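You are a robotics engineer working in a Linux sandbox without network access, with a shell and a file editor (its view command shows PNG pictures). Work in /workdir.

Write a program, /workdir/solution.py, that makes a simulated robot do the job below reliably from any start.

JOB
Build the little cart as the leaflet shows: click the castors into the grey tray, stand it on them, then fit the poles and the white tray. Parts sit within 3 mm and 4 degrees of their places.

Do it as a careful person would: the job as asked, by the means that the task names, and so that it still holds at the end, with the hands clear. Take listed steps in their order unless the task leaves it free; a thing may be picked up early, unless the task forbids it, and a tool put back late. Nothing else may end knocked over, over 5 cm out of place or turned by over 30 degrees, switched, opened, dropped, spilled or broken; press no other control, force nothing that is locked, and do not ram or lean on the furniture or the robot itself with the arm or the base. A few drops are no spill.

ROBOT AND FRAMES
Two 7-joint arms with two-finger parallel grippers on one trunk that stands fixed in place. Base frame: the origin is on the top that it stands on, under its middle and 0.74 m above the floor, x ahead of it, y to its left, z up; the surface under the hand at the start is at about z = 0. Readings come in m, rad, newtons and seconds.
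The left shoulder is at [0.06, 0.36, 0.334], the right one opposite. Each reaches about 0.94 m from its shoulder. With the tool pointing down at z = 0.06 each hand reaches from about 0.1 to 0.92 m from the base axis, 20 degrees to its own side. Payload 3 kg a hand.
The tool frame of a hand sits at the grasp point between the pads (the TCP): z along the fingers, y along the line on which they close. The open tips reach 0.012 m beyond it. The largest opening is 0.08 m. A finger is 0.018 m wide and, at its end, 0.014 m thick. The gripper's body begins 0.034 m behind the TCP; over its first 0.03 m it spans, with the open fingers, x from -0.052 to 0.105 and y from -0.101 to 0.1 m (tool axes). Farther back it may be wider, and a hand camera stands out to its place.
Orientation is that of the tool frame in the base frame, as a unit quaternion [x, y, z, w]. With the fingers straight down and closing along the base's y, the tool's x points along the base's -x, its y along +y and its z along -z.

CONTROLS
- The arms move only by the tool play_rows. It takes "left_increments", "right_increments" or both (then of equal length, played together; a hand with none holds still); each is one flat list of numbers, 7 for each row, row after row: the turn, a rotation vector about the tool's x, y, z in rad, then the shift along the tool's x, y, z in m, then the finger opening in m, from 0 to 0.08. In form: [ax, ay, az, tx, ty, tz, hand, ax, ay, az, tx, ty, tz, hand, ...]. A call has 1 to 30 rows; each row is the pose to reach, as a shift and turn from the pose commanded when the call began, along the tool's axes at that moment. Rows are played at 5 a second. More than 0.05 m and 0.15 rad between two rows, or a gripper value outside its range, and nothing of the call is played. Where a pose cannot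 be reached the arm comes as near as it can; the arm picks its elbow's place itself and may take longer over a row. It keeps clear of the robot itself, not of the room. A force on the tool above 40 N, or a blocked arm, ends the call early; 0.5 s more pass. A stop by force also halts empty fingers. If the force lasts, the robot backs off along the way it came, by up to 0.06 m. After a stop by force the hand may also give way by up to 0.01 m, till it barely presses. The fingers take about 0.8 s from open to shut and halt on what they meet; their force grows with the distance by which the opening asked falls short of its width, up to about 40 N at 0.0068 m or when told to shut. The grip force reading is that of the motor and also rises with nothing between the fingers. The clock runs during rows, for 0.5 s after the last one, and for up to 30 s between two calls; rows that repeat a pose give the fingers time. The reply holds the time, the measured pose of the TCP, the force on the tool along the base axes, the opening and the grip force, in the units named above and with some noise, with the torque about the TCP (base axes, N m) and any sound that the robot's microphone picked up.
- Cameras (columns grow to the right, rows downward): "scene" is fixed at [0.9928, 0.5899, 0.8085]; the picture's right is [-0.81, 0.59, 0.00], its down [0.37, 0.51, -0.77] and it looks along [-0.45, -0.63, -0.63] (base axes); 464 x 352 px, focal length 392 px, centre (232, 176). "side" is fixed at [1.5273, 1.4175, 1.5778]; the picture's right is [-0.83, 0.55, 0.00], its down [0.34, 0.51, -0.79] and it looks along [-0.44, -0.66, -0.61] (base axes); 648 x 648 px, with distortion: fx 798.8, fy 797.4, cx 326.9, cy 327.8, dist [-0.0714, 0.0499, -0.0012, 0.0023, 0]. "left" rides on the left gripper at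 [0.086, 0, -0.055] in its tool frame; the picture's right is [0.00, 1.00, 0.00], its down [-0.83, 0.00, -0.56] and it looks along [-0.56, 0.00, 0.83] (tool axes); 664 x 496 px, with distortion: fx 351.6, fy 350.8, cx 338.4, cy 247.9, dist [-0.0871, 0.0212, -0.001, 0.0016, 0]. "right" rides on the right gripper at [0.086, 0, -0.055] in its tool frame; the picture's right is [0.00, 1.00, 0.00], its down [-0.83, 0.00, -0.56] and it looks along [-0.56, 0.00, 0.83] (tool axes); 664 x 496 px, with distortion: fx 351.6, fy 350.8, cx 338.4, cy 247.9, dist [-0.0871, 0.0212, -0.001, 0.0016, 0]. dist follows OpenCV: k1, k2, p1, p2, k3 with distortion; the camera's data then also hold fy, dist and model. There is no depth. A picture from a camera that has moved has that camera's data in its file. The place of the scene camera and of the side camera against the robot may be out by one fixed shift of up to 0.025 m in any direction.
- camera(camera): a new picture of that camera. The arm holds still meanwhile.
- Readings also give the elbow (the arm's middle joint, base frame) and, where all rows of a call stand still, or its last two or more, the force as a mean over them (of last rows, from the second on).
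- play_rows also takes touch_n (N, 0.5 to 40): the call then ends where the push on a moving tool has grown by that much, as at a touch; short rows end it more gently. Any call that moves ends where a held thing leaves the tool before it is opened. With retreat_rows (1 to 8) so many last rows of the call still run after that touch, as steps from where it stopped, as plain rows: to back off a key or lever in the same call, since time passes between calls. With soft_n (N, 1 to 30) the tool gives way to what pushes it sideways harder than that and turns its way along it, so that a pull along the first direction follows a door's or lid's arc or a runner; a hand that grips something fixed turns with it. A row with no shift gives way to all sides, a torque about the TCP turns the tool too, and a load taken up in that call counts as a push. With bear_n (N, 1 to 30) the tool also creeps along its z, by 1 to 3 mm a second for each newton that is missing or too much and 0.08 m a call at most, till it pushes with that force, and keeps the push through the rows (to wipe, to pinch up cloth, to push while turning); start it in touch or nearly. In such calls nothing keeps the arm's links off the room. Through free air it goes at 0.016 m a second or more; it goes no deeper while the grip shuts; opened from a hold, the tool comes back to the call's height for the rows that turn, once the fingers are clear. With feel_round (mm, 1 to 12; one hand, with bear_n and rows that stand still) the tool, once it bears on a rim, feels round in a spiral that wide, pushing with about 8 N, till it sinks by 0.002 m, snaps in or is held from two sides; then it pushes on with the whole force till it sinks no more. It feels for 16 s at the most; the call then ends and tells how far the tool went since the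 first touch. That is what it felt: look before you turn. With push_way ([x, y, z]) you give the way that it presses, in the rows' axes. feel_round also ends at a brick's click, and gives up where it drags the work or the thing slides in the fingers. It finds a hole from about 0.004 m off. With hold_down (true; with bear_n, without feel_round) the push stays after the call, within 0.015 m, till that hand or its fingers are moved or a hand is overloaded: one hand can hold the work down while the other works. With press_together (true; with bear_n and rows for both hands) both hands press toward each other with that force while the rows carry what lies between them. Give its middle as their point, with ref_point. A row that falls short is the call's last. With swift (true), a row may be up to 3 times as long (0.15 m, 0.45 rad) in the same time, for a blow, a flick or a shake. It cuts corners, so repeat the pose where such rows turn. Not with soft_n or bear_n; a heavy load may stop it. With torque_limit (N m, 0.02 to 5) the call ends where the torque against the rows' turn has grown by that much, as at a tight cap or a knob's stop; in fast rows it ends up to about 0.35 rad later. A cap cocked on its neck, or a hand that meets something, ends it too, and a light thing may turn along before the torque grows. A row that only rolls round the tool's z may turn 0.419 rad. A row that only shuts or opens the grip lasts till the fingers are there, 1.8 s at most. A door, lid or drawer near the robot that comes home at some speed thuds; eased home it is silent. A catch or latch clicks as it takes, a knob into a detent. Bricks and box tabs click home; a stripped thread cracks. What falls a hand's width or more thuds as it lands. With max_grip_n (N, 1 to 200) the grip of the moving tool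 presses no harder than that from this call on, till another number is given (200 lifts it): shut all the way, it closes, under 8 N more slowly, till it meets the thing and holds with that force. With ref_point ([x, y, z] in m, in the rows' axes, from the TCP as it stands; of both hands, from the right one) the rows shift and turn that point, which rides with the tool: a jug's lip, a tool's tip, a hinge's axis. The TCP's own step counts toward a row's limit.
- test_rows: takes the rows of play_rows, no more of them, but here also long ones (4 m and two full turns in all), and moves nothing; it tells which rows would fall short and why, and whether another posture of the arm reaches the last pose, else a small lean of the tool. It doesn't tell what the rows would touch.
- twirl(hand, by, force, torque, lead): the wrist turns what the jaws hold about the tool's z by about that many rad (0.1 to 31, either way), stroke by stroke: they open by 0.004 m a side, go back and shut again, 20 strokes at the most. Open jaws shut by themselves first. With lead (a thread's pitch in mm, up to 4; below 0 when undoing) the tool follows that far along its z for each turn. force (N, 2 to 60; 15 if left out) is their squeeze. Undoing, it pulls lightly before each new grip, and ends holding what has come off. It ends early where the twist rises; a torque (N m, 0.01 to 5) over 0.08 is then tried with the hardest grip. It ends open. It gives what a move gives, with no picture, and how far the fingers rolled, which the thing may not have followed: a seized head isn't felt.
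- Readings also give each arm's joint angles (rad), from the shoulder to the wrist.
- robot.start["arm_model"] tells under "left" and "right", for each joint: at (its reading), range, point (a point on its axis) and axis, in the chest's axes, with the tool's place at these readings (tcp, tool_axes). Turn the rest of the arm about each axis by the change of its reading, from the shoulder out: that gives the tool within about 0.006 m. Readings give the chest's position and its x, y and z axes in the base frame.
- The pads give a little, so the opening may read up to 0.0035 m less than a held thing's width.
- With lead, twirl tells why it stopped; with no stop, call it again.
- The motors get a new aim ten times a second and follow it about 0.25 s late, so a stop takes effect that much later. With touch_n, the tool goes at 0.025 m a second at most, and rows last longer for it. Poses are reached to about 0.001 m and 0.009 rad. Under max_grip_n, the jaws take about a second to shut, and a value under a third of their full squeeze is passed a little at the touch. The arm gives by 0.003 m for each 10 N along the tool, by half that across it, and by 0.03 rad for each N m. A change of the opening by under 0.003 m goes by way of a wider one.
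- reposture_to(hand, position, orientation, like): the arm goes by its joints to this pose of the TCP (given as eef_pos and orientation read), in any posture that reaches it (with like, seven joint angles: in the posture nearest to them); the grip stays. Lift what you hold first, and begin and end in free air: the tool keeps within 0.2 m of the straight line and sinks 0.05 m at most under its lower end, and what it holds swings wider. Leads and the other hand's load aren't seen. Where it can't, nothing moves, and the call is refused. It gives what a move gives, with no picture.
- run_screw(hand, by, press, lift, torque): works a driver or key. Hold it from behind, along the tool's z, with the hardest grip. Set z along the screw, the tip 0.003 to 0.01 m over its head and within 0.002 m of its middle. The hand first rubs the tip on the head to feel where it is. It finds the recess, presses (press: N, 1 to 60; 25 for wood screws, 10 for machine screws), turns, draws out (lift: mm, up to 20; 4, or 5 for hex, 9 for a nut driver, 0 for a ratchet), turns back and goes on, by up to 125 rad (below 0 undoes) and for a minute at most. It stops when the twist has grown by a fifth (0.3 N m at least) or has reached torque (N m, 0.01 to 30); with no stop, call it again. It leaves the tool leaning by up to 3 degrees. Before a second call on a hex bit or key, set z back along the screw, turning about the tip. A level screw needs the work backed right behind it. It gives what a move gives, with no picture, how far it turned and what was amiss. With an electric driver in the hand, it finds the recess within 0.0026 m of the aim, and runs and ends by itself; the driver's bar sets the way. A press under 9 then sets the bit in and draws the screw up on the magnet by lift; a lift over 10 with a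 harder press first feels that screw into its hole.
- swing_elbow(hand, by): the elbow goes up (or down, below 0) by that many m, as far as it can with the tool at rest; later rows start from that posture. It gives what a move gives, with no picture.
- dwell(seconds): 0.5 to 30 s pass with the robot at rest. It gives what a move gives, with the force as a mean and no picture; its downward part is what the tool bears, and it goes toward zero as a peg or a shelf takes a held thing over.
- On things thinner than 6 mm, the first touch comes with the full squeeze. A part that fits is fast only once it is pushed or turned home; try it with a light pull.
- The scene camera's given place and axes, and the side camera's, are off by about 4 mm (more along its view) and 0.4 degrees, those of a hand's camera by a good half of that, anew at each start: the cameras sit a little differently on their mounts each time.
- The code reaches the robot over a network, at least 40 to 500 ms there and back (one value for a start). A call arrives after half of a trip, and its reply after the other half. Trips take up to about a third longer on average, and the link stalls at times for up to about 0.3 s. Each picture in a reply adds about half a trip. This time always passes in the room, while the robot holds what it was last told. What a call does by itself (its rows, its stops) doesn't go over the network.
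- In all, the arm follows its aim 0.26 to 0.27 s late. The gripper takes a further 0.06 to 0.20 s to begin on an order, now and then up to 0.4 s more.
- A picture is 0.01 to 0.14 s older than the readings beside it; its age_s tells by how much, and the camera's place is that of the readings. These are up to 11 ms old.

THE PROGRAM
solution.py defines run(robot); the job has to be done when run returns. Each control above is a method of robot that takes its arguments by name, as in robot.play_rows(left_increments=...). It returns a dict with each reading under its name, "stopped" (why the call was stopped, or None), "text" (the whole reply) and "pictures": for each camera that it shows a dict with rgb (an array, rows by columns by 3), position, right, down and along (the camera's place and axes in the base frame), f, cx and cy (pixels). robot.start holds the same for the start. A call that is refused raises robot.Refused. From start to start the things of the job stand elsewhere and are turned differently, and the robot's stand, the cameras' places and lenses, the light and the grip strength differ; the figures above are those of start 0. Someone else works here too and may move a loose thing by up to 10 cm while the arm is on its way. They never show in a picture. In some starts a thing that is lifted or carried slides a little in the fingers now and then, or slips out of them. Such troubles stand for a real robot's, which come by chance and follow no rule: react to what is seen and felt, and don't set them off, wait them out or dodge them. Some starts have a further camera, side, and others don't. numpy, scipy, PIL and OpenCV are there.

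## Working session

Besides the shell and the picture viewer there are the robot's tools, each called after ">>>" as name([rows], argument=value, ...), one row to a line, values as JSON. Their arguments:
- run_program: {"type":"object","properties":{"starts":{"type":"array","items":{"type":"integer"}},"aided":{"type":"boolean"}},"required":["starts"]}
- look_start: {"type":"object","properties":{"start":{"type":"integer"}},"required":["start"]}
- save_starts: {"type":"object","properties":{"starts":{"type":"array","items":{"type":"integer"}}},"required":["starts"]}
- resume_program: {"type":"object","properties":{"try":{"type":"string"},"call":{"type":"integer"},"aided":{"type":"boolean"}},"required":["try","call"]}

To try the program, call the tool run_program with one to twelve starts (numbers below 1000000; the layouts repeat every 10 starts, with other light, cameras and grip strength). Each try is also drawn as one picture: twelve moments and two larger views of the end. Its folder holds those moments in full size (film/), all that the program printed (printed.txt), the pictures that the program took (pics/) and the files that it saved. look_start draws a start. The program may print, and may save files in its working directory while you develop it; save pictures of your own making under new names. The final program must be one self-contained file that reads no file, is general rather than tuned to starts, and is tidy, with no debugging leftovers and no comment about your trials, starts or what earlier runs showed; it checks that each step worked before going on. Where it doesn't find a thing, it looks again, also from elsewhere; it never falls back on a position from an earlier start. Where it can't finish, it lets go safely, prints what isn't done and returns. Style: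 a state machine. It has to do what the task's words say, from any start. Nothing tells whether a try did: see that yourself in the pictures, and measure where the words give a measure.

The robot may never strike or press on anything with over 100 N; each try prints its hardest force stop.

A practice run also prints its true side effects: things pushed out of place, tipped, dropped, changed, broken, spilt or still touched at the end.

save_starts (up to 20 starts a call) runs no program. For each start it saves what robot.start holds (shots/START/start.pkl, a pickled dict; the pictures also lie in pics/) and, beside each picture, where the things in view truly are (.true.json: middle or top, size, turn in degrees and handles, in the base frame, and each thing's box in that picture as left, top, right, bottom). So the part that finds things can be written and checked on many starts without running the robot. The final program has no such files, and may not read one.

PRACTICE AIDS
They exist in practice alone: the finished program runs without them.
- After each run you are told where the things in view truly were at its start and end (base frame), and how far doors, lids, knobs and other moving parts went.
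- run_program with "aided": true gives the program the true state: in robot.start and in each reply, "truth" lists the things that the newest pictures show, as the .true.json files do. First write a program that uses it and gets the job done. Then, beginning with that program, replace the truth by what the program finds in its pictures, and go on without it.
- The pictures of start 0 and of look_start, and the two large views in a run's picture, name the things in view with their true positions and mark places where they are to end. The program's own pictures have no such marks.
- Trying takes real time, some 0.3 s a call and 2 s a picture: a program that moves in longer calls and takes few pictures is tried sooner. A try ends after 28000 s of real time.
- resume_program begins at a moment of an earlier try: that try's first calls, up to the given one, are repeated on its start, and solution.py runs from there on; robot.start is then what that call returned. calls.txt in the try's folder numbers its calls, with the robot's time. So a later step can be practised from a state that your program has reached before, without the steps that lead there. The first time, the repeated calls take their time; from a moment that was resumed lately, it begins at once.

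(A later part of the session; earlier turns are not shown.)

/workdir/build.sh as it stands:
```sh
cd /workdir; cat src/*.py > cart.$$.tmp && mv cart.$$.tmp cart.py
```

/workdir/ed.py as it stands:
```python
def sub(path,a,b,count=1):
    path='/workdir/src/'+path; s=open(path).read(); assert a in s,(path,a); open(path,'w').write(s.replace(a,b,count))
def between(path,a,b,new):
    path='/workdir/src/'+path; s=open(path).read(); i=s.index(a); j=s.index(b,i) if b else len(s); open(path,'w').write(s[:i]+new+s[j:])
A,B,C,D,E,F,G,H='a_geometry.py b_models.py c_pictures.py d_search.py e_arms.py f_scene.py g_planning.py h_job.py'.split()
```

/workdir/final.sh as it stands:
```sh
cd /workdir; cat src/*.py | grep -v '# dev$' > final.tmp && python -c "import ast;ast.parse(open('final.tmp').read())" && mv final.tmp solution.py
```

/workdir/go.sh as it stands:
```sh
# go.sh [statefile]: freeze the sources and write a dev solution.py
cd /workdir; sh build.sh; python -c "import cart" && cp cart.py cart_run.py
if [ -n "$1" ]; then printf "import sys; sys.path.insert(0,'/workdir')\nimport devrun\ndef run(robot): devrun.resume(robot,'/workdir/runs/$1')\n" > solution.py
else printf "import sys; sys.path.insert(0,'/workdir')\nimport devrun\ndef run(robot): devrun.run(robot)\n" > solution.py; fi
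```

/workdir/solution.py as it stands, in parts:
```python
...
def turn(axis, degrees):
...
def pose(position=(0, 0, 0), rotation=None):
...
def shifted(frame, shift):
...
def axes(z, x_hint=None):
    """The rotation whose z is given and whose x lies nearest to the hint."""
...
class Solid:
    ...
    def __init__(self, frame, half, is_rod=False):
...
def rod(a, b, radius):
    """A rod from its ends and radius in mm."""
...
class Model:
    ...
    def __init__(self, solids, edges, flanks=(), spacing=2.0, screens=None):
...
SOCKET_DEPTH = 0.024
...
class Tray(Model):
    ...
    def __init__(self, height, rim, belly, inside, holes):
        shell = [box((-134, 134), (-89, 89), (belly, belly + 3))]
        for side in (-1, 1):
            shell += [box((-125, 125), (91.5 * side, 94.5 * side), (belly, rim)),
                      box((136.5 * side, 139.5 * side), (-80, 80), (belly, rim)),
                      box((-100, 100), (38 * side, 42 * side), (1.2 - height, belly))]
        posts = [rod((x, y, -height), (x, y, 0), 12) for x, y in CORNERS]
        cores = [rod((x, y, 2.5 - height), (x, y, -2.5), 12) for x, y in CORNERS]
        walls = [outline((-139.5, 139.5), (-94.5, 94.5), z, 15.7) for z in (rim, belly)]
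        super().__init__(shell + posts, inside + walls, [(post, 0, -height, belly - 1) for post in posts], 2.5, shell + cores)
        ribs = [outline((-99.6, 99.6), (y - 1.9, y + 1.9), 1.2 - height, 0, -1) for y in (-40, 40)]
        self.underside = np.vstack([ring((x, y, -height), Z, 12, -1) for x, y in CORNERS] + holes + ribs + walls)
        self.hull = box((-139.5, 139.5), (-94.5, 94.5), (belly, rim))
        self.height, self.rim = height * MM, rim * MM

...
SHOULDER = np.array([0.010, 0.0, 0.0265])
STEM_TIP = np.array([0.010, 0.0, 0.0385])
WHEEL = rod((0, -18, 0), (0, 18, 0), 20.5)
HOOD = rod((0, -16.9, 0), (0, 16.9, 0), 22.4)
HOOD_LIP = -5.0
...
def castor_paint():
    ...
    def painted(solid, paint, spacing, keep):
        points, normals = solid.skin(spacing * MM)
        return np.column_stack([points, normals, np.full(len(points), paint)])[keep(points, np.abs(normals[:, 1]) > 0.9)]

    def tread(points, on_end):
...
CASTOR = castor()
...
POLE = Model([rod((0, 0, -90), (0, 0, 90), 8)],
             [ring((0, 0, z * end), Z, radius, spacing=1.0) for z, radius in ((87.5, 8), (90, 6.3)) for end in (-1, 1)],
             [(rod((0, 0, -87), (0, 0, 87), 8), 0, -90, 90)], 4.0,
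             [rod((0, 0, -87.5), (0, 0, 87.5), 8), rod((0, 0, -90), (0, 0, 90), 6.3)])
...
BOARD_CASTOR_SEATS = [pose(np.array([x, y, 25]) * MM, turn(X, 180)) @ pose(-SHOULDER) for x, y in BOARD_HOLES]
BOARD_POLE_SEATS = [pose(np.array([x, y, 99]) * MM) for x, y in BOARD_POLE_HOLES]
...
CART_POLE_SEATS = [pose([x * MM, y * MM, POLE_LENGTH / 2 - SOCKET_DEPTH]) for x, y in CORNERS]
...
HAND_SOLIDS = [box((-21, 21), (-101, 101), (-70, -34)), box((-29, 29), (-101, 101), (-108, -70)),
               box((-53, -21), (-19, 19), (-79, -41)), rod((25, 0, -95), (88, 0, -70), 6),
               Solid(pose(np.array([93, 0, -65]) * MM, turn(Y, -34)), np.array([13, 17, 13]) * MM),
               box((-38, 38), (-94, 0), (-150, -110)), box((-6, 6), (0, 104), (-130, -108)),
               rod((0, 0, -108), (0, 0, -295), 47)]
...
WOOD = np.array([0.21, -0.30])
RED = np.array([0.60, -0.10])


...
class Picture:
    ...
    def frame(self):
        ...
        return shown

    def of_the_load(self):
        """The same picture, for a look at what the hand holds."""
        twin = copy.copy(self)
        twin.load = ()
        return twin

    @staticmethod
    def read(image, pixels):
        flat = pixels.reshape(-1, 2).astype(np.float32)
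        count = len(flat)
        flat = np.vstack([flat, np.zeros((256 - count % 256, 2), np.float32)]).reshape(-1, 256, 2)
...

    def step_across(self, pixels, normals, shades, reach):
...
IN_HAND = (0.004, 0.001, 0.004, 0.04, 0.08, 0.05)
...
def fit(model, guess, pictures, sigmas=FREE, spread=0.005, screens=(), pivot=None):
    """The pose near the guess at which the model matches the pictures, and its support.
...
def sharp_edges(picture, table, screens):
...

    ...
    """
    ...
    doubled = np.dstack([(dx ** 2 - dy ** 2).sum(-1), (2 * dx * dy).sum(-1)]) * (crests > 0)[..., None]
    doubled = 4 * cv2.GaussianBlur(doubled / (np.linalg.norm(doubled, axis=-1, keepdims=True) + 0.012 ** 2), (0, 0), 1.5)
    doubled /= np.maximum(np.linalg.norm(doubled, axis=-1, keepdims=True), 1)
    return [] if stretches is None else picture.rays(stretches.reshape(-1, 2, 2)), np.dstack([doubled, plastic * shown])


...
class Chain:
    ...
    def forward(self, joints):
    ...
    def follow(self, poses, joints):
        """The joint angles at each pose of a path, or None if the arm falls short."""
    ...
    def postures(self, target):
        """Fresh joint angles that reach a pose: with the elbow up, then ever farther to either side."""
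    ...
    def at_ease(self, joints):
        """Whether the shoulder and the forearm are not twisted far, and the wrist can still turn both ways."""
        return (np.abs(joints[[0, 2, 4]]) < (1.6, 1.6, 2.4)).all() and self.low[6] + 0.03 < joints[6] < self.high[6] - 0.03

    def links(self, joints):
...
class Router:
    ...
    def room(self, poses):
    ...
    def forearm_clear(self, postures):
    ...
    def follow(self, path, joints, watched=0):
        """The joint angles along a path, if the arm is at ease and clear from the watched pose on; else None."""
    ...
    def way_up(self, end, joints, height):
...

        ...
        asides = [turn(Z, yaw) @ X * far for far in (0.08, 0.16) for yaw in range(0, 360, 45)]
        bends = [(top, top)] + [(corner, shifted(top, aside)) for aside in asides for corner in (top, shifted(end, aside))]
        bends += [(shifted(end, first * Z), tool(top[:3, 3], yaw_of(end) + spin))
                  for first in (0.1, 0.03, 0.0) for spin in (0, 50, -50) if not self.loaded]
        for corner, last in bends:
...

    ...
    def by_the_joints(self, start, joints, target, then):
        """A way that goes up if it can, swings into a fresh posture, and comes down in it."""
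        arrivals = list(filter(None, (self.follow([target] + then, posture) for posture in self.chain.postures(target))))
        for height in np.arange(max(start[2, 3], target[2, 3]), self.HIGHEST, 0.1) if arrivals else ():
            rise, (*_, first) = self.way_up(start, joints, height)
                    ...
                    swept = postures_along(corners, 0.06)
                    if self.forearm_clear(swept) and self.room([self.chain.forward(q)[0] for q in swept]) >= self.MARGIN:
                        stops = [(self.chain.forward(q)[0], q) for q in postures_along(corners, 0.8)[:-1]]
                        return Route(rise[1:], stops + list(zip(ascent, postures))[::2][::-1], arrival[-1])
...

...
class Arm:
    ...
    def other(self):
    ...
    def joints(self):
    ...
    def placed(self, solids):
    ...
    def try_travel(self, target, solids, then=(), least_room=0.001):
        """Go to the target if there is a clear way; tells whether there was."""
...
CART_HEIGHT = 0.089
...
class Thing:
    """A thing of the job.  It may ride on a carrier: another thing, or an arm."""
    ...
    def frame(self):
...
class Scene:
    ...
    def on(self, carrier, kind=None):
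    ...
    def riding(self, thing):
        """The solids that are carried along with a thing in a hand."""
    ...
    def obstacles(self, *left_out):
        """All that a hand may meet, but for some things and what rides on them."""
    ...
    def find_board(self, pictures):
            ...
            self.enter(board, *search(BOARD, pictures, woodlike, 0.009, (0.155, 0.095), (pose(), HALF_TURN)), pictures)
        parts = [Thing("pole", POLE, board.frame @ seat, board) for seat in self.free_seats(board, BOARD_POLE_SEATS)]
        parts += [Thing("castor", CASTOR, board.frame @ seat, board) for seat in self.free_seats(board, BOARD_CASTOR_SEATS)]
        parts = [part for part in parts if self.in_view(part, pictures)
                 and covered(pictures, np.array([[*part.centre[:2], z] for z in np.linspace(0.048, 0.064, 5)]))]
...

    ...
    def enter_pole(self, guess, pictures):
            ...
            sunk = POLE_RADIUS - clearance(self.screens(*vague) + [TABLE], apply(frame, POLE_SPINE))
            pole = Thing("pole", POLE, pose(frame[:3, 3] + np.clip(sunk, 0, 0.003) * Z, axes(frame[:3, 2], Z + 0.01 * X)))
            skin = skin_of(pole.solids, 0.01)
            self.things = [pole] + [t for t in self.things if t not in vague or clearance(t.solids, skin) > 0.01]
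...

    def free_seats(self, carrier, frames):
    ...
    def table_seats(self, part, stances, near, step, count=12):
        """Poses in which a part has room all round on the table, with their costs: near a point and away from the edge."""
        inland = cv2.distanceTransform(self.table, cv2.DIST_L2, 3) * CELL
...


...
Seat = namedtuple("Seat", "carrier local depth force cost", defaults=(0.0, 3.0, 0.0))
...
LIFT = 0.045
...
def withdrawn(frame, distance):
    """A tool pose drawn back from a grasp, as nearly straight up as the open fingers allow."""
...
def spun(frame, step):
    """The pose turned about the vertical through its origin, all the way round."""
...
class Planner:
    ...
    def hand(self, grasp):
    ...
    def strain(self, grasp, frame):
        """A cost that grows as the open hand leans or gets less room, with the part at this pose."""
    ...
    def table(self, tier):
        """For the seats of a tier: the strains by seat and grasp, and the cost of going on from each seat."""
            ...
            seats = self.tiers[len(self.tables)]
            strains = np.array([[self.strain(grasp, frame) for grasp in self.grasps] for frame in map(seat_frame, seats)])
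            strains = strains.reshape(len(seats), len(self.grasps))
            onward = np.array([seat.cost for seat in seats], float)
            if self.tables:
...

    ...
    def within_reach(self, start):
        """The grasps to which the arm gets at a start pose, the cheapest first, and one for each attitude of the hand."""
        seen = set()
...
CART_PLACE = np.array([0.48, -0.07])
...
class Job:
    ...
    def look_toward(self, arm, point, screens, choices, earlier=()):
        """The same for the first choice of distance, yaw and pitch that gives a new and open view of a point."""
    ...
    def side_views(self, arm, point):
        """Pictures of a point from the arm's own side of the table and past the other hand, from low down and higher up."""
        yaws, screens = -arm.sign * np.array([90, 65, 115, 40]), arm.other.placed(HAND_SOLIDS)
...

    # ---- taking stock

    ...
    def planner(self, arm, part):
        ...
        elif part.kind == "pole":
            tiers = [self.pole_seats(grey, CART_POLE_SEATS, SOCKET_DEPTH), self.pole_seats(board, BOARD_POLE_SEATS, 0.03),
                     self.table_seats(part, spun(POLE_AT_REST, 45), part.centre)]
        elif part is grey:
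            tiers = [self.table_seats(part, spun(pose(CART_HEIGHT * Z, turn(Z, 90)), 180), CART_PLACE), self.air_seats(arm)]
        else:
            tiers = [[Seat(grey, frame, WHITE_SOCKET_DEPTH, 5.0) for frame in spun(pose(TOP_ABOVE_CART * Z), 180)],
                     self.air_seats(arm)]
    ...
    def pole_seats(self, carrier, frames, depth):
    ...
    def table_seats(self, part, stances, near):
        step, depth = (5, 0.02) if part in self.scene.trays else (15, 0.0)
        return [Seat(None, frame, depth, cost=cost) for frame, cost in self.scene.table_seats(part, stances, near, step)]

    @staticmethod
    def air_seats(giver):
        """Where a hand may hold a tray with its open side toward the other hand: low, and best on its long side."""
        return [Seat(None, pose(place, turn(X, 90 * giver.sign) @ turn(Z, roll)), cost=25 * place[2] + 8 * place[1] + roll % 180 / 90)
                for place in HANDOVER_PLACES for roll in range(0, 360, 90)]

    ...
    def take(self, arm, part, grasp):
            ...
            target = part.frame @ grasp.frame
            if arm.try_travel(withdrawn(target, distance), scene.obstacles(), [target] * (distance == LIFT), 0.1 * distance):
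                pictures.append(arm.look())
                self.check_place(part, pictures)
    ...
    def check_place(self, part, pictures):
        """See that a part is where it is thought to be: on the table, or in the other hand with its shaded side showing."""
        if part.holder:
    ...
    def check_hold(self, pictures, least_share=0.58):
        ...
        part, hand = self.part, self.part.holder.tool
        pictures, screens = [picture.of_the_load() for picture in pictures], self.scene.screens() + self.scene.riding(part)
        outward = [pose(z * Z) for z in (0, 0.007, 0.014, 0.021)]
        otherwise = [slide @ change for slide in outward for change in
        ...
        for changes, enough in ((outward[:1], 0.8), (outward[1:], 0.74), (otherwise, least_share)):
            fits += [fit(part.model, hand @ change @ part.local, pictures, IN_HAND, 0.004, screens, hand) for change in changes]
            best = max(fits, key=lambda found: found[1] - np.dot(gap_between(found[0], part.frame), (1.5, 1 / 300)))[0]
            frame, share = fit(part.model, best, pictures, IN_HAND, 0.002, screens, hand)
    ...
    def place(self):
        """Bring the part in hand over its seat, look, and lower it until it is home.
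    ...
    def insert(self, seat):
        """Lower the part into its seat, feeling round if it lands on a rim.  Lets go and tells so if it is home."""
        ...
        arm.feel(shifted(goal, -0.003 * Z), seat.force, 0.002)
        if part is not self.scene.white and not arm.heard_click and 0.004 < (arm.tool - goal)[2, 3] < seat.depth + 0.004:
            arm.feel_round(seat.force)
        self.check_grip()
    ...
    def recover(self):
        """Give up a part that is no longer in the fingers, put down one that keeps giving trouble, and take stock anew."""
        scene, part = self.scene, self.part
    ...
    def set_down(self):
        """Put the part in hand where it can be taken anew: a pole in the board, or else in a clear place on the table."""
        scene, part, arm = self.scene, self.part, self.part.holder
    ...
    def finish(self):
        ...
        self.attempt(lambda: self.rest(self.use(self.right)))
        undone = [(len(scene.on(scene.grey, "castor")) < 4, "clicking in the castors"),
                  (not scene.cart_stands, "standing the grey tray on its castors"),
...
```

```bash
cd /workdir; cat > /tmp/e.py <<'E'
import sys; sys.path.insert(0,'/workdir')
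from ed import *
sub(B,'STEM_TIP = np.array([0.010, 0.0, 0.0385])\nWHEEL = rod((0, -18, 0), (0, 18, 0), 20.5)\n','')
sub(C,'RED = np.array([0.60, -0.10])\n','')
sub(B,'''        super().__init__(shell + posts, inside + walls, [(post, 0, -height, belly - 1) for post in posts], 2.5, shell + cores)
''','''        flanks = [(post, 0, -height, belly - 1) for post in posts]
        super().__init__(shell + posts, inside + walls, flanks, 2.5, shell + cores)
''')
sub(B,'''        return np.column_stack([points, normals, np.full(len(points), paint)])[keep(points, np.abs(normals[:, 1]) > 0.9)]
''','''        rows = np.column_stack([points, normals, np.full(len(points), paint)])
        return rows[keep(points, np.abs(normals[:, 1]) > 0.9)]
''')
sub(D,'''    doubled = 4 * cv2.GaussianBlur(doubled / (np.linalg.norm(doubled, axis=-1, keepdims=True) + 0.012 ** 2), (0, 0), 1.5)
''','''    doubled = doubled / (np.linalg.norm(doubled, axis=-1, keepdims=True) + 0.012 ** 2)
    doubled = 4 * cv2.GaussianBlur(doubled, (0, 0), 1.5)
''')
sub(E,'''        return (np.abs(joints[[0, 2, 4]]) < (1.6, 1.6, 2.4)).all() and self.low[6] + 0.03 < joints[6] < self.high[6] - 0.03
''','''        untwisted = (np.abs(joints[[0, 2, 4]]) < (1.6, 1.6, 2.4)).all()
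        return untwisted and self.low[6] + 0.03 < joints[6] < self.high[6] - 0.03
''')
sub(E,'''        bends = [(top, top)] + [(corner, shifted(top, aside)) for aside in asides for corner in (top, shifted(end, aside))]
''','''        bends = [(top, top)]
        bends += [(corner, shifted(top, aside)) for aside in asides for corner in (top, shifted(end, aside))]
''')
sub(E,'''        arrivals = list(filter(None, (self.follow([target] + then, posture) for posture in self.chain.postures(target))))
''','''        arrivals = list(filter(None, (self.follow([target] + then, q) for q in self.chain.postures(target))))
''')
sub(E,'''                    if self.forearm_clear(swept) and self.room([self.chain.forward(q)[0] for q in swept]) >= self.MARGIN:
''','''                    frames = [self.chain.forward(q)[0] for q in swept]
                    if self.forearm_clear(swept) and self.room(frames) >= self.MARGIN:
''')
sub(F,'''        parts = [Thing("pole", POLE, board.frame @ seat, board) for seat in self.free_seats(board, BOARD_POLE_SEATS)]
        parts += [Thing("castor", CASTOR, board.frame @ seat, board) for seat in self.free_seats(board, BOARD_CASTOR_SEATS)]
''','''        kinds = (("pole", POLE, BOARD_POLE_SEATS), ("castor", CASTOR, BOARD_CASTOR_SEATS))
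        parts = [Thing(kind, model, board.frame @ seat, board)
                 for kind, model, seats in kinds for seat in self.free_seats(board, seats)]
''')
sub(F,'''            pole = Thing("pole", POLE, pose(frame[:3, 3] + np.clip(sunk, 0, 0.003) * Z, axes(frame[:3, 2], Z + 0.01 * X)))
''','''            centre = frame[:3, 3] + np.clip(sunk, 0, 0.003) * Z
            pole = Thing("pole", POLE, pose(centre, axes(frame[:3, 2], Z + 0.01 * X)))
''')
sub(F,'"""Poses in which a part has room all round on the table, with their costs: near a point and away from the edge."""','"""Poses in which a part has room on the table, with their costs: best near a point and away from the edge."""')
sub(G,'''            strains = np.array([[self.strain(grasp, frame) for grasp in self.grasps] for frame in map(seat_frame, seats)])
            strains = strains.reshape(len(seats), len(self.grasps))
''','''            strains = [self.strain(grasp, frame) for frame in map(seat_frame, seats) for grasp in self.grasps]
            strains = np.reshape(strains, (len(seats), len(self.grasps)))
''')
sub(G,'"""The grasps to which the arm gets at a start pose, the cheapest first, and one for each attitude of the hand."""','"""The grasps to which the arm gets at a start pose: the cheapest first, one for each attitude of the hand."""')
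between(H,'''        """Pictures of a point from the arm's own side''','    # ---- taking stock','''        """A low and a higher picture of a point, from the arm's own side of the table and past the other hand."""
        yaws, screens = -arm.sign * np.array([90, 65, 115, 40]), arm.other.placed(HAND_SOLIDS)
        return [picture for pitch in (-35, -10) for picture in self.look_toward(
            arm, point, screens, itertools.product((0.38, 0.31, 0.46), yaws, [pitch]))]

''')
sub(H,'''            tiers = [self.pole_seats(grey, CART_POLE_SEATS, SOCKET_DEPTH), self.pole_seats(board, BOARD_POLE_SEATS, 0.03),
''','''            tiers = [self.pole_seats(grey, CART_POLE_SEATS, SOCKET_DEPTH),
                     self.pole_seats(board, BOARD_POLE_SEATS, 0.03),
''')
sub(H,'''            tiers = [self.table_seats(part, spun(pose(CART_HEIGHT * Z, turn(Z, 90)), 180), CART_PLACE), self.air_seats(arm)]
''','''            tiers = [self.table_seats(part, spun(pose(CART_HEIGHT * Z, turn(Z, 90)), 180), CART_PLACE),
                     self.air_seats(arm)]
''')
sub(H,'''        return [Seat(None, frame, depth, cost=cost) for frame, cost in self.scene.table_seats(part, stances, near, step)]
''','''        places = self.scene.table_seats(part, stances, near, step)
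        return [Seat(None, frame, depth, cost=cost) for frame, cost in places]
''')
sub(H,'''        return [Seat(None, pose(place, turn(X, 90 * giver.sign) @ turn(Z, roll)), cost=25 * place[2] + 8 * place[1] + roll % 180 / 90)
''','''        on_edge = turn(X, 90 * giver.sign)
        return [Seat(None, pose(place, on_edge @ turn(Z, roll)), cost=25 * place[2] + 8 * place[1] + roll % 180 / 90)
''')
sub(H,'''            if arm.try_travel(withdrawn(target, distance), scene.obstacles(), [target] * (distance == LIFT), 0.1 * distance):
''','''            then = [target] if distance == LIFT else []
            if arm.try_travel(withdrawn(target, distance), scene.obstacles(), then, 0.1 * distance):
''')
sub(H,'"""See that a part is where it is thought to be: on the table, or in the other hand with its shaded side showing."""','"""See that a part is where it should be: on the table, or in the other hand with its shaded side showing."""')
sub(H,'''        pictures, screens = [picture.of_the_load() for picture in pictures], self.scene.screens() + self.scene.riding(part)
''','''        pictures = [picture.of_the_load() for picture in pictures]
        screens = self.scene.screens() + self.scene.riding(part)
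''')
sub(H,'''            fits += [fit(part.model, hand @ change @ part.local, pictures, IN_HAND, 0.004, screens, hand) for change in changes]
''','''            guesses = [hand @ change @ part.local for change in changes]
            fits += [fit(part.model, guess, pictures, IN_HAND, 0.004, screens, hand) for guess in guesses]
''')
sub(H,'''        if part is not self.scene.white and not arm.heard_click and 0.004 < (arm.tool - goal)[2, 3] < seat.depth + 0.004:
''','''        on_rim = not arm.heard_click and 0.004 < (arm.tool - goal)[2, 3] < seat.depth + 0.004
        if on_rim and part is not self.scene.white:
''')
sub(H,'"""Give up a part that is no longer in the fingers, put down one that keeps giving trouble, and take stock anew."""','"""Give up a part that has left the fingers, put down one that keeps giving trouble, and take stock anew."""')
sub(H,'"""Put the part in hand where it can be taken anew: a pole in the board, or else in a clear place on the table."""','"""Put the part in hand where it can be taken anew: a pole in the board, or else on the open table."""')
between(H,'        undone = [(len(scene.on(scene.grey, "castor")) < 4,','    @staticmethod\n    def attempt','''        steps = {"clicking in the castors": len(scene.on(scene.grey, "castor")) == 4,
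                 "standing the grey tray on its castors": scene.cart_stands,
                 "fitting the poles": scene.poles_fitted,
                 "fitting the white tray": self.built}
        undone = ", ".join(step for step, done in steps.items() if not done)
        print("The cart is built." if self.built else f"Not done: {undone}.")

''')
E
python /tmp/e.py && sh final.sh && python lint.py && python -c "import solution" && cp solution.py /tmp/sol_v1.py
```

```text
unused arg edges_toward eye
long 0 lines 2572
```

>>> run_program(starts=[41,42])

```text
start 41: the program ran to its end; ended at 212 s after 84 calls; force stops 1, the hardest at 40 N; side effects: none; picture: runs/036_start41/film.png
truly, at the start (base frame, m): grey cart tray middle [0.5, -0.093, 0.021], turned 90.0 degrees; cart pole middle [0.465, -0.443, 0.099], turned 0.0 degrees; cart pole middle [0.465, -0.363, 0.099], turned 0.0 degrees; cart pole middle [0.395, -0.443, 0.099], turned 0.0 degrees; cart pole middle [0.395, -0.363, 0.099], turned 0.0 degrees; white cart tray middle [0.497, 0.303, 0.021], turned 136.0 degrees; castor middle [0.615, -0.443, 0.043], turned 90.0 degrees; castor middle [0.709, -0.186, 0.021], turned -6.0 degrees; castor middle [0.535, -0.443, 0.043], turned 90.0 degrees; castor middle [0.319, -0.521, 0.021], turned 83.0 degrees; cart parts board middle [0.51, -0.403, 0.02], turned 90.0 degrees; cart leaflet middle [0.17, -0.068, 0.133], turned 86.0 degrees
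truly, at the end (base frame, m): grey cart tray middle [0.501, -0.094, 0.021], turned 90.0 degrees; cart pole middle [0.465, -0.443, 0.099], turned 0.0 degrees; cart pole middle [0.465, -0.363, 0.099], turned 0.0 degrees; cart pole middle [0.395, -0.443, 0.099], turned 0.0 degrees; cart pole middle [0.395, -0.363, 0.099], turned 0.0 degrees; white cart tray middle [0.497, 0.303, 0.021], turned 136.0 degrees; castor middle [0.412, -0.217, 0.06], turned 90.0 degrees; castor middle [0.709, -0.186, 0.021], turned -6.0 degrees; castor middle [0.568, -0.217, 0.06], turned 90.0 degrees; castor middle [0.28, -0.559, 0.021], turned -180.0 degrees; cart parts board middle [0.51, -0.403, 0.02], turned 90.0 degrees
survey: the right arm has no clear way to its side
survey: the right arm has no clear way to its side
survey: the right arm has no clear way to its side
survey: the right arm has no clear way to its side
survey: the right arm has no clear way to its side
survey: the right arm has no clear way to its side
survey: the right arm has no clear way to its side
survey: the right arm has no clear way to its side
survey: the right arm has no clear way to its side
Not done: clicking in the castors, standing the grey tray on its castors, fitting the poles, fitting the white tray.

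start 42: the program ran to its end; ended at 550 s after 214 calls; force stops 0; side effects: none; picture: runs/036_start42/film.png
truly, at the start (base frame, m): grey cart tray middle [0.483, -0.058, 0.021], turned 84.0 degrees; cart pole middle [0.465, -0.443, 0.099], turned 0.0 degrees; cart pole middle [0.465, -0.363, 0.099], turned 0.0 degrees; cart pole middle [0.395, -0.443, 0.099], turned 0.0 degrees; cart pole middle [0.395, -0.363, 0.099], turned 0.0 degrees; white cart tray middle [0.567, 0.244, 0.021], turned 4.0 degrees; castor middle [0.615, -0.443, 0.043], turned 90.0 degrees; castor middle [0.615, -0.363, 0.043], turned 90.0 degrees; castor middle [0.535, -0.443, 0.043], turned 90.0 degrees; castor middle [0.535, -0.363, 0.043], turned 90.0 degrees; cart parts board middle [0.51, -0.403, 0.02], turned 90.0 degrees; cart leaflet middle [0.181, -0.009, 0.133], turned 96.0 degrees
truly, at the end (base frame, m): grey cart tray middle [0.481, -0.069, 0.068], turned -90.0 degrees; cart pole middle [0.404, -0.193, 0.155], turned 0.0 degrees; cart pole middle [0.402, 0.054, 0.155], turned 0.0 degrees; cart pole middle [0.56, -0.191, 0.155], turned 0.0 degrees; cart pole middle [0.558, 0.055, 0.155], turned 0.0 degrees; white cart tray middle [0.481, -0.069, 0.245], turned -90.0 degrees; castor middle [0.548, 0.054, 0.029], turned -89.0 degrees; castor middle [0.392, 0.054, 0.029], turned -90.0 degrees; castor middle [0.55, -0.191, 0.029], turned -90.0 degrees; castor middle [0.394, -0.193, 0.029], turned -90.0 degrees; cart parts board middle [0.51, -0.403, 0.02], turned 90.0 degrees
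The cart is built.
```

View /workdir/runs/036_start41/film.png

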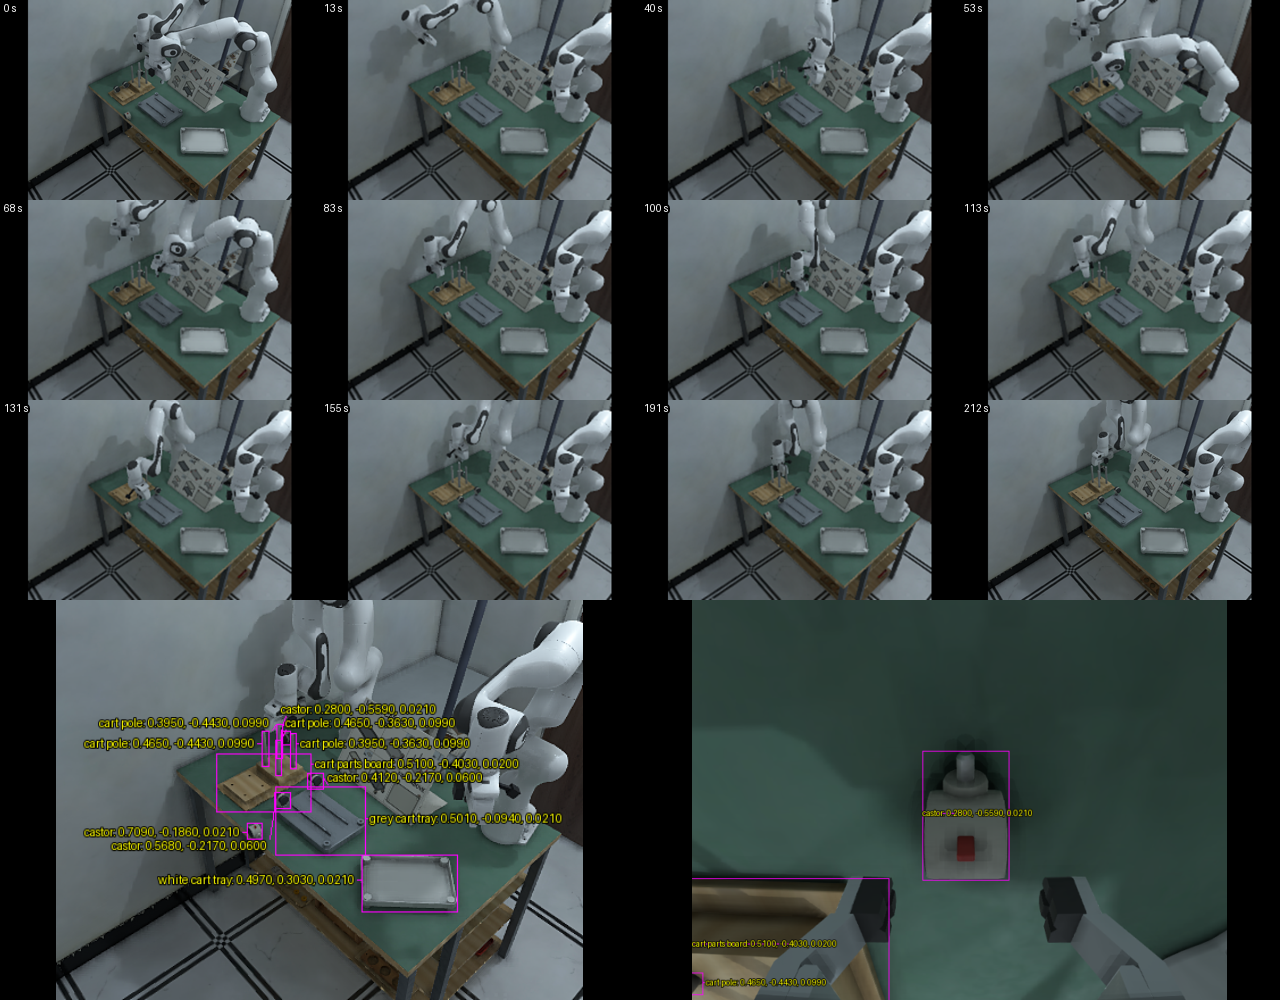

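```bash
cd /workdir; ls runs/036_start41 runs/036_start41/pics | head -80; cat runs/036_start41/printed.txt; tail -25 runs/036_start41/calls.txt | cut -c1-330; cat devrig.py sim.py t7.py off.py
```

```text
runs/036_start41:
calls.txt
film
film.png
pics
printed.txt
solution.py

runs/036_start41/pics:
000_left.json
000_left.png
000_right.json
000_right.png
000_scene.json
000_scene.png
000_side.json
000_side.png
002_left.json
002_left.png
005_left.json
005_left.png
009_right.json
009_right.png
011_right.json
011_right.png
014_right.json
014_right.png
016_right.json
016_right.png
019_right.json
019_right.png
021_right.json
021_right.png
024_right.json
024_right.png
030_left.json
030_left.png
032_left.json
032_left.png
035_left.json
035_left.png
037_left.json
037_left.png
040_left.json
040_left.png
045_right.json
045_right.png
047_right.json
047_right.png
055_right.json
055_right.png
066_right.json
066_right.png
068_right.json
068_right.png
076_right.json
076_right.png
084_right.json
084_right.png
086_right.json
086_right.png
089_right.json
089_right.png
093_right.json
093_right.png
096_right.json
096_right.png
098_right.json
098_right.png
survey: the right arm has no clear way to its side
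survey: the right arm has no clear way to its side
survey: the right arm has no clear way to its side
survey: the right arm has no clear way to its side
survey: the right arm has no clear way to its side
survey: the right arm has no clear way to its side
survey: the right arm has no clear way to its side
survey: the right arm has no clear way to its side
survey: the right arm has no clear way to its side
Not done: clicking in the castors, standing the grey tray on its castors, fitting the poles, fitting the white tray.
60 133.4 s play_rows
61 136.8 s play_rows
62 138.4 s play_rows
63 139.7 s play_rows
64 142.3 s play_rows
65 142.4 s camera
66 144.4 s play_rows
67 144.5 s camera
68 154.6 s play_rows
69 154.7 s camera
70 161.5 s play_rows
71 167.2 s play_rows
72 167.3 s camera
73 181.2 s play_rows
74 181.3 s camera
75 184.3 s play_rows
76 184.5 s camera
77 188.4 s play_rows
78 191.0 s play_rows
79 192.6 s play_rows
80 194.5 s play_rows
81 206.0 s play_rows
82 208.8 s play_rows
83 210.5 s play_rows
84 211.7 s play_rows
"""dev wrapper: logs pictures, prints calls"""
import sys,os,pickle,time,atexit
sys.path.insert(0,'/workdir')
import numpy as np
np.set_printoptions(precision=4,suppress=True,linewidth=200)
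class Spy:
    def __init__(s,robot,verbose=True,start=None):
        s._r=robot; s.Refused=robot.Refused; s.start=dict(robot.start); s.verbose=verbose; s.tag=''; s.n=0
        s.first=start
        s.rd=robot.start; s.f=open('log.pks','wb'); s.truth=robot.start.get('truth'); s.calls=0
    def camera(s,camera):
        r=s._r.camera(camera=camera); s.truth=r.get('truth'); s.calls+=1
        pickle.dump(dict(rd={k:v for k,v in s.rd.items() if k not in('pictures','arm_model')},pic=r['pictures'][camera],cam=camera,tag=s.tag,truth=r.get('truth'),call=s.calls),s.f); s.f.flush(); s.n+=1
        return r
    def __getattr__(s,name):
        def call(**kw):
            r=getattr(s._r,name)(**kw); s.calls+=1
            if name=='test_rows': return r
            s.rd=r
            h=kw.get('hand') or ('left' if 'left_increments' in kw else 'right')
            extra=[l for l in r['text'].split('\n') if not l.startswith(('left','right','chest','t:','stops so far'))]
            opts={k:v for k,v in kw.items() if 'increments' not in k and k not in('hand','position','orientation','like')}
            if s.verbose or r['stopped'] or extra:
                print(f'  [{s.calls}]',name[:5],h[0],r['t'],opts or '',(r['stopped'] or '')[:70],r[h+'_eef_pos'],'F',r[h+'_wrist_force'],r[h+'_torque'],'g',r[h+'_grip_width'],[e[:150] for e in extra if e!=r['stopped']] or '')
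            return r
        return call
    def tell(s,name):
        r=s.camera('scene'); out=[t for t in r['truth'] if name in t['name']]
        for t in out: print('   T',t['name'],t['centre'],t['yaw'],t['tilt'],t['foot_top_z'])
        return out
def resumed(robot,path,verbose=True):
    import cart
    st=pickle.load(open(path,'rb')); spy=Spy(robot,verbose); spy.start=st['start']; rig=cart.Rig(spy)
    rig.call('dwell',seconds=0.5)
    for a,l in zip((rig.left,rig.right),st['lens']):
        a.lens=l; a.aim=a.tool; a.opening=0 if a.read('finger_force')>5 else min(0.08,a.width)
    return spy,rig,st
def cam(pos,yaw,pitch):
    import cart
    T=cart.tool([0,0,0],yaw,pitch); return cart.shifted(T,np.array(pos)-T[:3,:3]@cart.CAMERA_AT)
def desc(T): return f"{np.round(T[:3,3]*1000,2)} yaw {np.degrees(np.arctan2(T[1,0],T[0,0])):.2f} z {np.round(T[:3,2],4)}"
"""kinematic stand-in for the robot, for planning tests"""
from t7 import *
import re
class Fake:
    class Refused(Exception): pass
    def __init__(s,job):
        s.job=job; s.log=[]; rig=job.rig; rig.robot=s
        for a in (rig.left,rig.right):
            T=a.tool; a.bias=np.zeros(3); s.set(a,T,a.joints,a.width); a.aim=T
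    def set(s,a,T,q,w):
        rd=dict(s.job.rig.reading); h=a.side
        rd.update({h+'_eef_pos':T[:3,3].tolist(),h+'_orientation':Rotation.from_matrix(T[:3,:3]).as_quat().tolist(),h+'_joint angles':list(q),h+'_grip_width':w,'stopped':None,'text':''}); s.job.rig.reading=rd; return rd
    def play_rows(s,**k):
        h='left' if 'left_increments' in k else 'right'; a=getattr(s.job,h); rows=np.reshape(k[h+'_increments'],(-1,7))
        P=[a.aim@twist(np.r_[r[3:6],r[:3]]) for r in rows]
        for p,q in zip([a.aim]+P,P):
            d,an=gap_between(p,q); assert d<0.05 and an<8.6,(d,an)
        Q=a.chain.follow(P,a.joints)
        if Q is None: print('   FELL SHORT'); Q=[a.joints]*len(P)
        s.log+=[(h,'row',p,q) for p,q in zip(P,Q)]
        return s.set(a,P[-1],Q[-1],rows[-1,6] if rows[-1,6]>0 else (s.job.grasp.width if s.job.grasp else 0.01))
    def reposture_to(s,hand,position,orientation,like):
        a=getattr(s.job,hand); T=pose(position,Rotation.from_quat(orientation).as_matrix()); s.log.append((hand,'swing',T,np.array(like)))
        return s.set(a,T,like,a.width)
RUNS={0:'027_start0',1:'031_start31',2:'026_start2',3:'029_start13',4:'027_start4',5:'029_start15',6:'029_start16',7:'028_start7',8:'031_start38',9:'029_start9'}
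def layout(k,first='fetch_castor'):
    tr=open(f'runs/{RUNS[k]}/trace.txt').read()
    job=state(f"{RUNS[k]}/state{re.search('== '+first+r' call (\d+)',tr).group(1)}.pkl"); job.fake=Fake(job); job.scene.unknown=[]
    for s in job.scene.on(None,'stray'):
        for m in re.finditer(r'^stray \[(.*?)\] \[(.*?)\] \[(.*?)\] (.*)',tr,re.M):
            a,c,z=(np.array(m.group(i).split(),float) for i in (1,2,3))
            if np.linalg.norm(a-s.centre)<0.02:
                s.kind,s.model='castor',CASTOR; s.put(pose(c,axes(z,-Z if z[2]>-0.3 else Z)),None); break
    return job
def summary(job,n0,part):
    L=[l for l in job.fake.log[n0:] if l[0]==part.holder.side]; loc=part.local
    pts=apply(inverse(part.frame),skin_of(job.scene.whole(part),0.02))
    low=[apply(l[2]@loc,pts)[:,2].min() for l in L]; c=np.array([(l[2]@loc)[:3,3] for l in L])
    return f"rows {len(L)} swings {sum(l[1]=='swing' for l in L)} bottom mean {np.mean(low):.3f} max {max(low):.3f} maxx {c[:,0].max():.2f} q {np.round(L[-1][3],1)}"
from off import *
import sys, devrun
sys.modules['cart']=cart
def state(path):
    name,job=pickle.load(open('runs/'+path,'rb')); devrun.relink(cart,job); sc=job.scene; [job.__dict__.setdefault(k,[]) for k in ("failed_picks","hemmed_in","parking")]; job.__dict__.setdefault("cart_placed",False); job.__dict__.setdefault("parts_fitted",0); sc.__dict__.setdefault("disturbed",False)
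    for t in sc.things+[sc.grey,sc.white,sc.board]:
        if not hasattr(t.model,'name'):
          for n in devrun.MODELS:
            m=getattr(cart,n,None)
            if m and m.edges.shape==t.model.edges.shape and np.allclose(m.edges,t.model.edges): t.model=m
    return job
def show(job,arm,part):
    t=time.time(); pl=job.planner(arm,part); t1=time.time(); plan=pl.choose(part.frame)
    print(arm.side,part.kind,part.centre,part.frame[:3,2],'time',round(t1-t,1),round(time.time()-t1,1),[len(x) for x in pl.tiers],len(pl.grasps))
    if plan:
        a,b=part.frame@plan.grasp.frame,seat_frame(plan.seat)@plan.grasp.frame
        print('   tilts',round(tilt(a)),round(tilt(b)),'yaws',round(yaw_of(a)),round(yaw_of(b)),plan.grasp[1:4],'seat',getattr(plan.seat.carrier,'kind',None),seat_frame(plan.seat)[:3,3],seat_frame(plan.seat)[:3,2])
    return plan
def pictures(run,call):
    """the job at a state, and all the pictures of the run with its lenses"""
    job=state(f'{run}/state{call}.pkl')
    pics,_=load(run,{'left':job.left.lens,'right':job.right.lens})
    return job,pics
def at(run,k,cal=None):
    """job at the last state before picture k, and that picture"""
    import re
    tr=open(f'runs/{run}/trace.txt').read()
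    call=[int(a) for a,b in re.findall(r'== \w+ call (\d+) pic (\d+)',tr) if int(b)<=k][-1]
    job=state(f'{run}/state{call}.pkl'); L=cal or {'left':job.left.lens,'right':job.right.lens}
    pics,_=load(run,L); p=pics[k]; arm=getattr(job,p.hand); p.load=[s.moved(p.tool) for s in arm.load]
    return job,p
import pickle,time,os
os.system('sh /workdir/build.sh')
from cart import *
import cart, dev
from mont import mont
def load(path,lenses=None):
    if os.path.exists(f'/workdir/runs/{path}/log.pks'):
        log=[]; f=open(f'/workdir/runs/{path}/log.pks','rb')
        try:
            while True: log.append(pickle.load(f))
        except (EOFError,pickle.UnpicklingError): pass
    else: log=pickle.load(open(f'/workdir/runs/{path}/log.pkl','rb'))
    lenses=lenses or {'left':Lens(),'right':Lens()}
    out=[]
    for l in log:
        h=l['cam']
        if h not in lenses: continue
        T=dev.pose_of(l['rd'],h); T[:3,3]=np.array(l['pic']['position'])-T[:3,:3]@CAMERA_AT
        p=Picture(l['pic'],lenses[h],T,[q.moved(T) for q in finger_solids(l['rd'][h+'_grip_width'])]); p.tag=l['tag']; p.call=l.get('call'); p.hand=h; p.truth=l['truth']; p.rd=l['rd']; p.data=l['pic']; out.append(p)
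    return out,lenses
def truths(pics,name):
    out=[]
    for p in pics:
        for t in p.truth or []:
            if name in t['name'] and t['centre'] not in [a['centre'] for a in out]: out.append(t)
    return out
def draw(p,items,scale=2,crop=None,gain=1.0,screens=()):
    """items: (model, frame)"""
    im=np.clip(255*(p.rgb[...,::-1]*gain/255)**0.8,0,255).astype(np.uint8)
    im=cv2.resize(im,None,fx=scale,fy=scale,interpolation=cv2.INTER_CUBIC); allp=[]
    for m,T in items:
        tc=inverse(p.frame)@T; s=Sighting(p,m,tc,0.0,screens); px=s.project(tc); ok=s.agreeing()>0.5
        for q,o in zip(px,ok):
            cv2.circle(im,tuple(int(round(v)) for v in (q+0.5)*scale-0.5),1,(0,255,0) if o else (0,0,255),-1)
        allp.append(px)
    if crop is not None:
        if np.isscalar(crop):
            a=np.vstack(allp); c=(a.min(0)+a.max(0))/2 if len(a) else p.size/2; crop=(c[0],c[1],crop)
        im=cv2.getRectSubPix(im,(int(2*crop[2]*scale),int(2*crop[2]*scale)),(float(int(crop[0]*scale)),float(int(crop[1]*scale))))
    return im
def desc(T): return f"{np.round(T[:3,3]*1000,2)} yaw {heading(T[:3,0]):.2f} z {np.round(T[:3,2],3)}"

def bgr(p,g=0.75): return np.clip(255*(p.rgb[...,::-1]/255)**g,0,255).astype(np.uint8)
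np.set_printoptions(precision=4,suppress=True,linewidth=200)
```

```bash
cd /workdir; echo '{"41":{"until":"fetch_grey_tray"},"51":{"until":"fetch_grey_tray"}}' > drops; sh go.sh; cat solution.py
```

```text
import sys; sys.path.insert(0,'/workdir')
import devrun
def run(robot): devrun.run(robot)
```

>>> run_program(starts=[41,51])

```text
start 41: the program ran to its end; ended at 555 s after 268 calls; force stops 0; side effects: tr castor3 on the floor; picture: runs/037_start41/film.png
truly, at the start (base frame, m): grey cart tray middle [0.5, -0.093, 0.021], turned 90.0 degrees; cart pole middle [0.465, -0.443, 0.099], turned 0.0 degrees; cart pole middle [0.465, -0.363, 0.099], turned 0.0 degrees; cart pole middle [0.395, -0.443, 0.099], turned 0.0 degrees; cart pole middle [0.395, -0.363, 0.099], turned 0.0 degrees; white cart tray middle [0.497, 0.303, 0.021], turned 136.0 degrees; castor middle [0.615, -0.443, 0.043], turned 90.0 degrees; castor middle [0.709, -0.186, 0.021], turned -6.0 degrees; castor middle [0.535, -0.443, 0.043], turned 90.0 degrees; castor middle [0.319, -0.521, 0.021], turned 83.0 degrees; cart parts board middle [0.51, -0.403, 0.02], turned 90.0 degrees; cart leaflet middle [0.17, -0.068, 0.133], turned 86.0 degrees
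truly, at the end (base frame, m): grey cart tray middle [0.499, -0.095, 0.021], turned 90.0 degrees; cart pole middle [0.465, -0.443, 0.099], turned 0.0 degrees; cart pole middle [0.465, -0.363, 0.099], turned 0.0 degrees; cart pole middle [0.395, -0.443, 0.099], turned 0.0 degrees; cart pole middle [0.395, -0.363, 0.099], turned 0.0 degrees; white cart tray middle [0.497, 0.303, 0.021], turned 136.0 degrees; castor middle [0.411, -0.218, 0.06], turned 91.0 degrees; castor middle [0.566, 0.029, 0.06], turned 90.0 degrees; castor middle [0.567, -0.217, 0.06], turned 90.0 degrees; castor middle [0.868, -0.3, -0.724], turned 12.0 degrees; cart parts board middle [0.51, -0.403, 0.02], turned 90.0 degrees
fetch_castor: the castor has slipped out of the fingers; set_down: the right arm stopped: stopped in row 1 (right hand): the held thing left the to; fetch_castor: no further castor is found; fetch_castor: no further castor is found; fetch_castor: no further castor is found; fetch_castor: no further castor is found; fetch_castor: no further castor is found; fetch_castor: no further castor is found; Not done: clicking in the castors, standing the grey tray on its castors, fitting the pole | t 554.8 calls 268

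start 51: the program ran to its end; ended at 211 s after 97 calls; force stops 0; side effects: none; picture: runs/037_start51/film.png
truly, at the start (base frame, m): grey cart tray middle [0.5, -0.093, 0.021], turned 90.0 degrees; cart pole middle [0.465, -0.443, 0.099], turned 0.0 degrees; cart pole middle [0.465, -0.363, 0.099], turned 0.0 degrees; cart pole middle [0.395, -0.443, 0.099], turned 0.0 degrees; cart pole middle [0.395, -0.363, 0.099], turned 0.0 degrees; white cart tray middle [0.497, 0.304, 0.021], turned 136.0 degrees; castor middle [0.615, -0.443, 0.043], turned 90.0 degrees; castor middle [0.709, -0.185, 0.021], turned -6.0 degrees; castor middle [0.535, -0.443, 0.043], turned 90.0 degrees; castor middle [0.319, -0.521, 0.021], turned 83.0 degrees; cart parts board middle [0.51, -0.403, 0.02], turned 90.0 degrees
truly, at the end (base frame, m): grey cart tray middle [0.5, -0.094, 0.021], turned 90.0 degrees; cart pole middle [0.465, -0.443, 0.099], turned 0.0 degrees; cart pole middle [0.465, -0.363, 0.099], turned 0.0 degrees; cart pole middle [0.395, -0.443, 0.099], turned 0.0 degrees; cart pole middle [0.395, -0.363, 0.099], turned 0.0 degrees; white cart tray middle [0.497, 0.304, 0.021], turned 136.0 degrees; castor middle [0.412, -0.217, 0.06], turned 90.0 degrees; castor middle [0.709, -0.185, 0.021], turned -6.0 degrees; castor middle [0.568, -0.217, 0.06], turned 90.0 degrees; castor middle [0.281, -0.555, 0.021], turned 180.0 degrees; cart parts board middle [0.51, -0.403, 0.02], turned 90.0 degrees
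survey: the right arm has no clear way to its side; survey: the right arm has no clear way to its side; survey: the right arm has no clear way to its side; survey: the right arm has no clear way to its side; survey: the right arm has no clear way to its side; survey: the right arm has no clear way to its side; survey: the right arm has no clear way to its side; survey: the right arm has no clear way to its side; Not done: clicking in the castors, standing the grey tray on its castors, fitting the pole | t 210.6 calls 97
```

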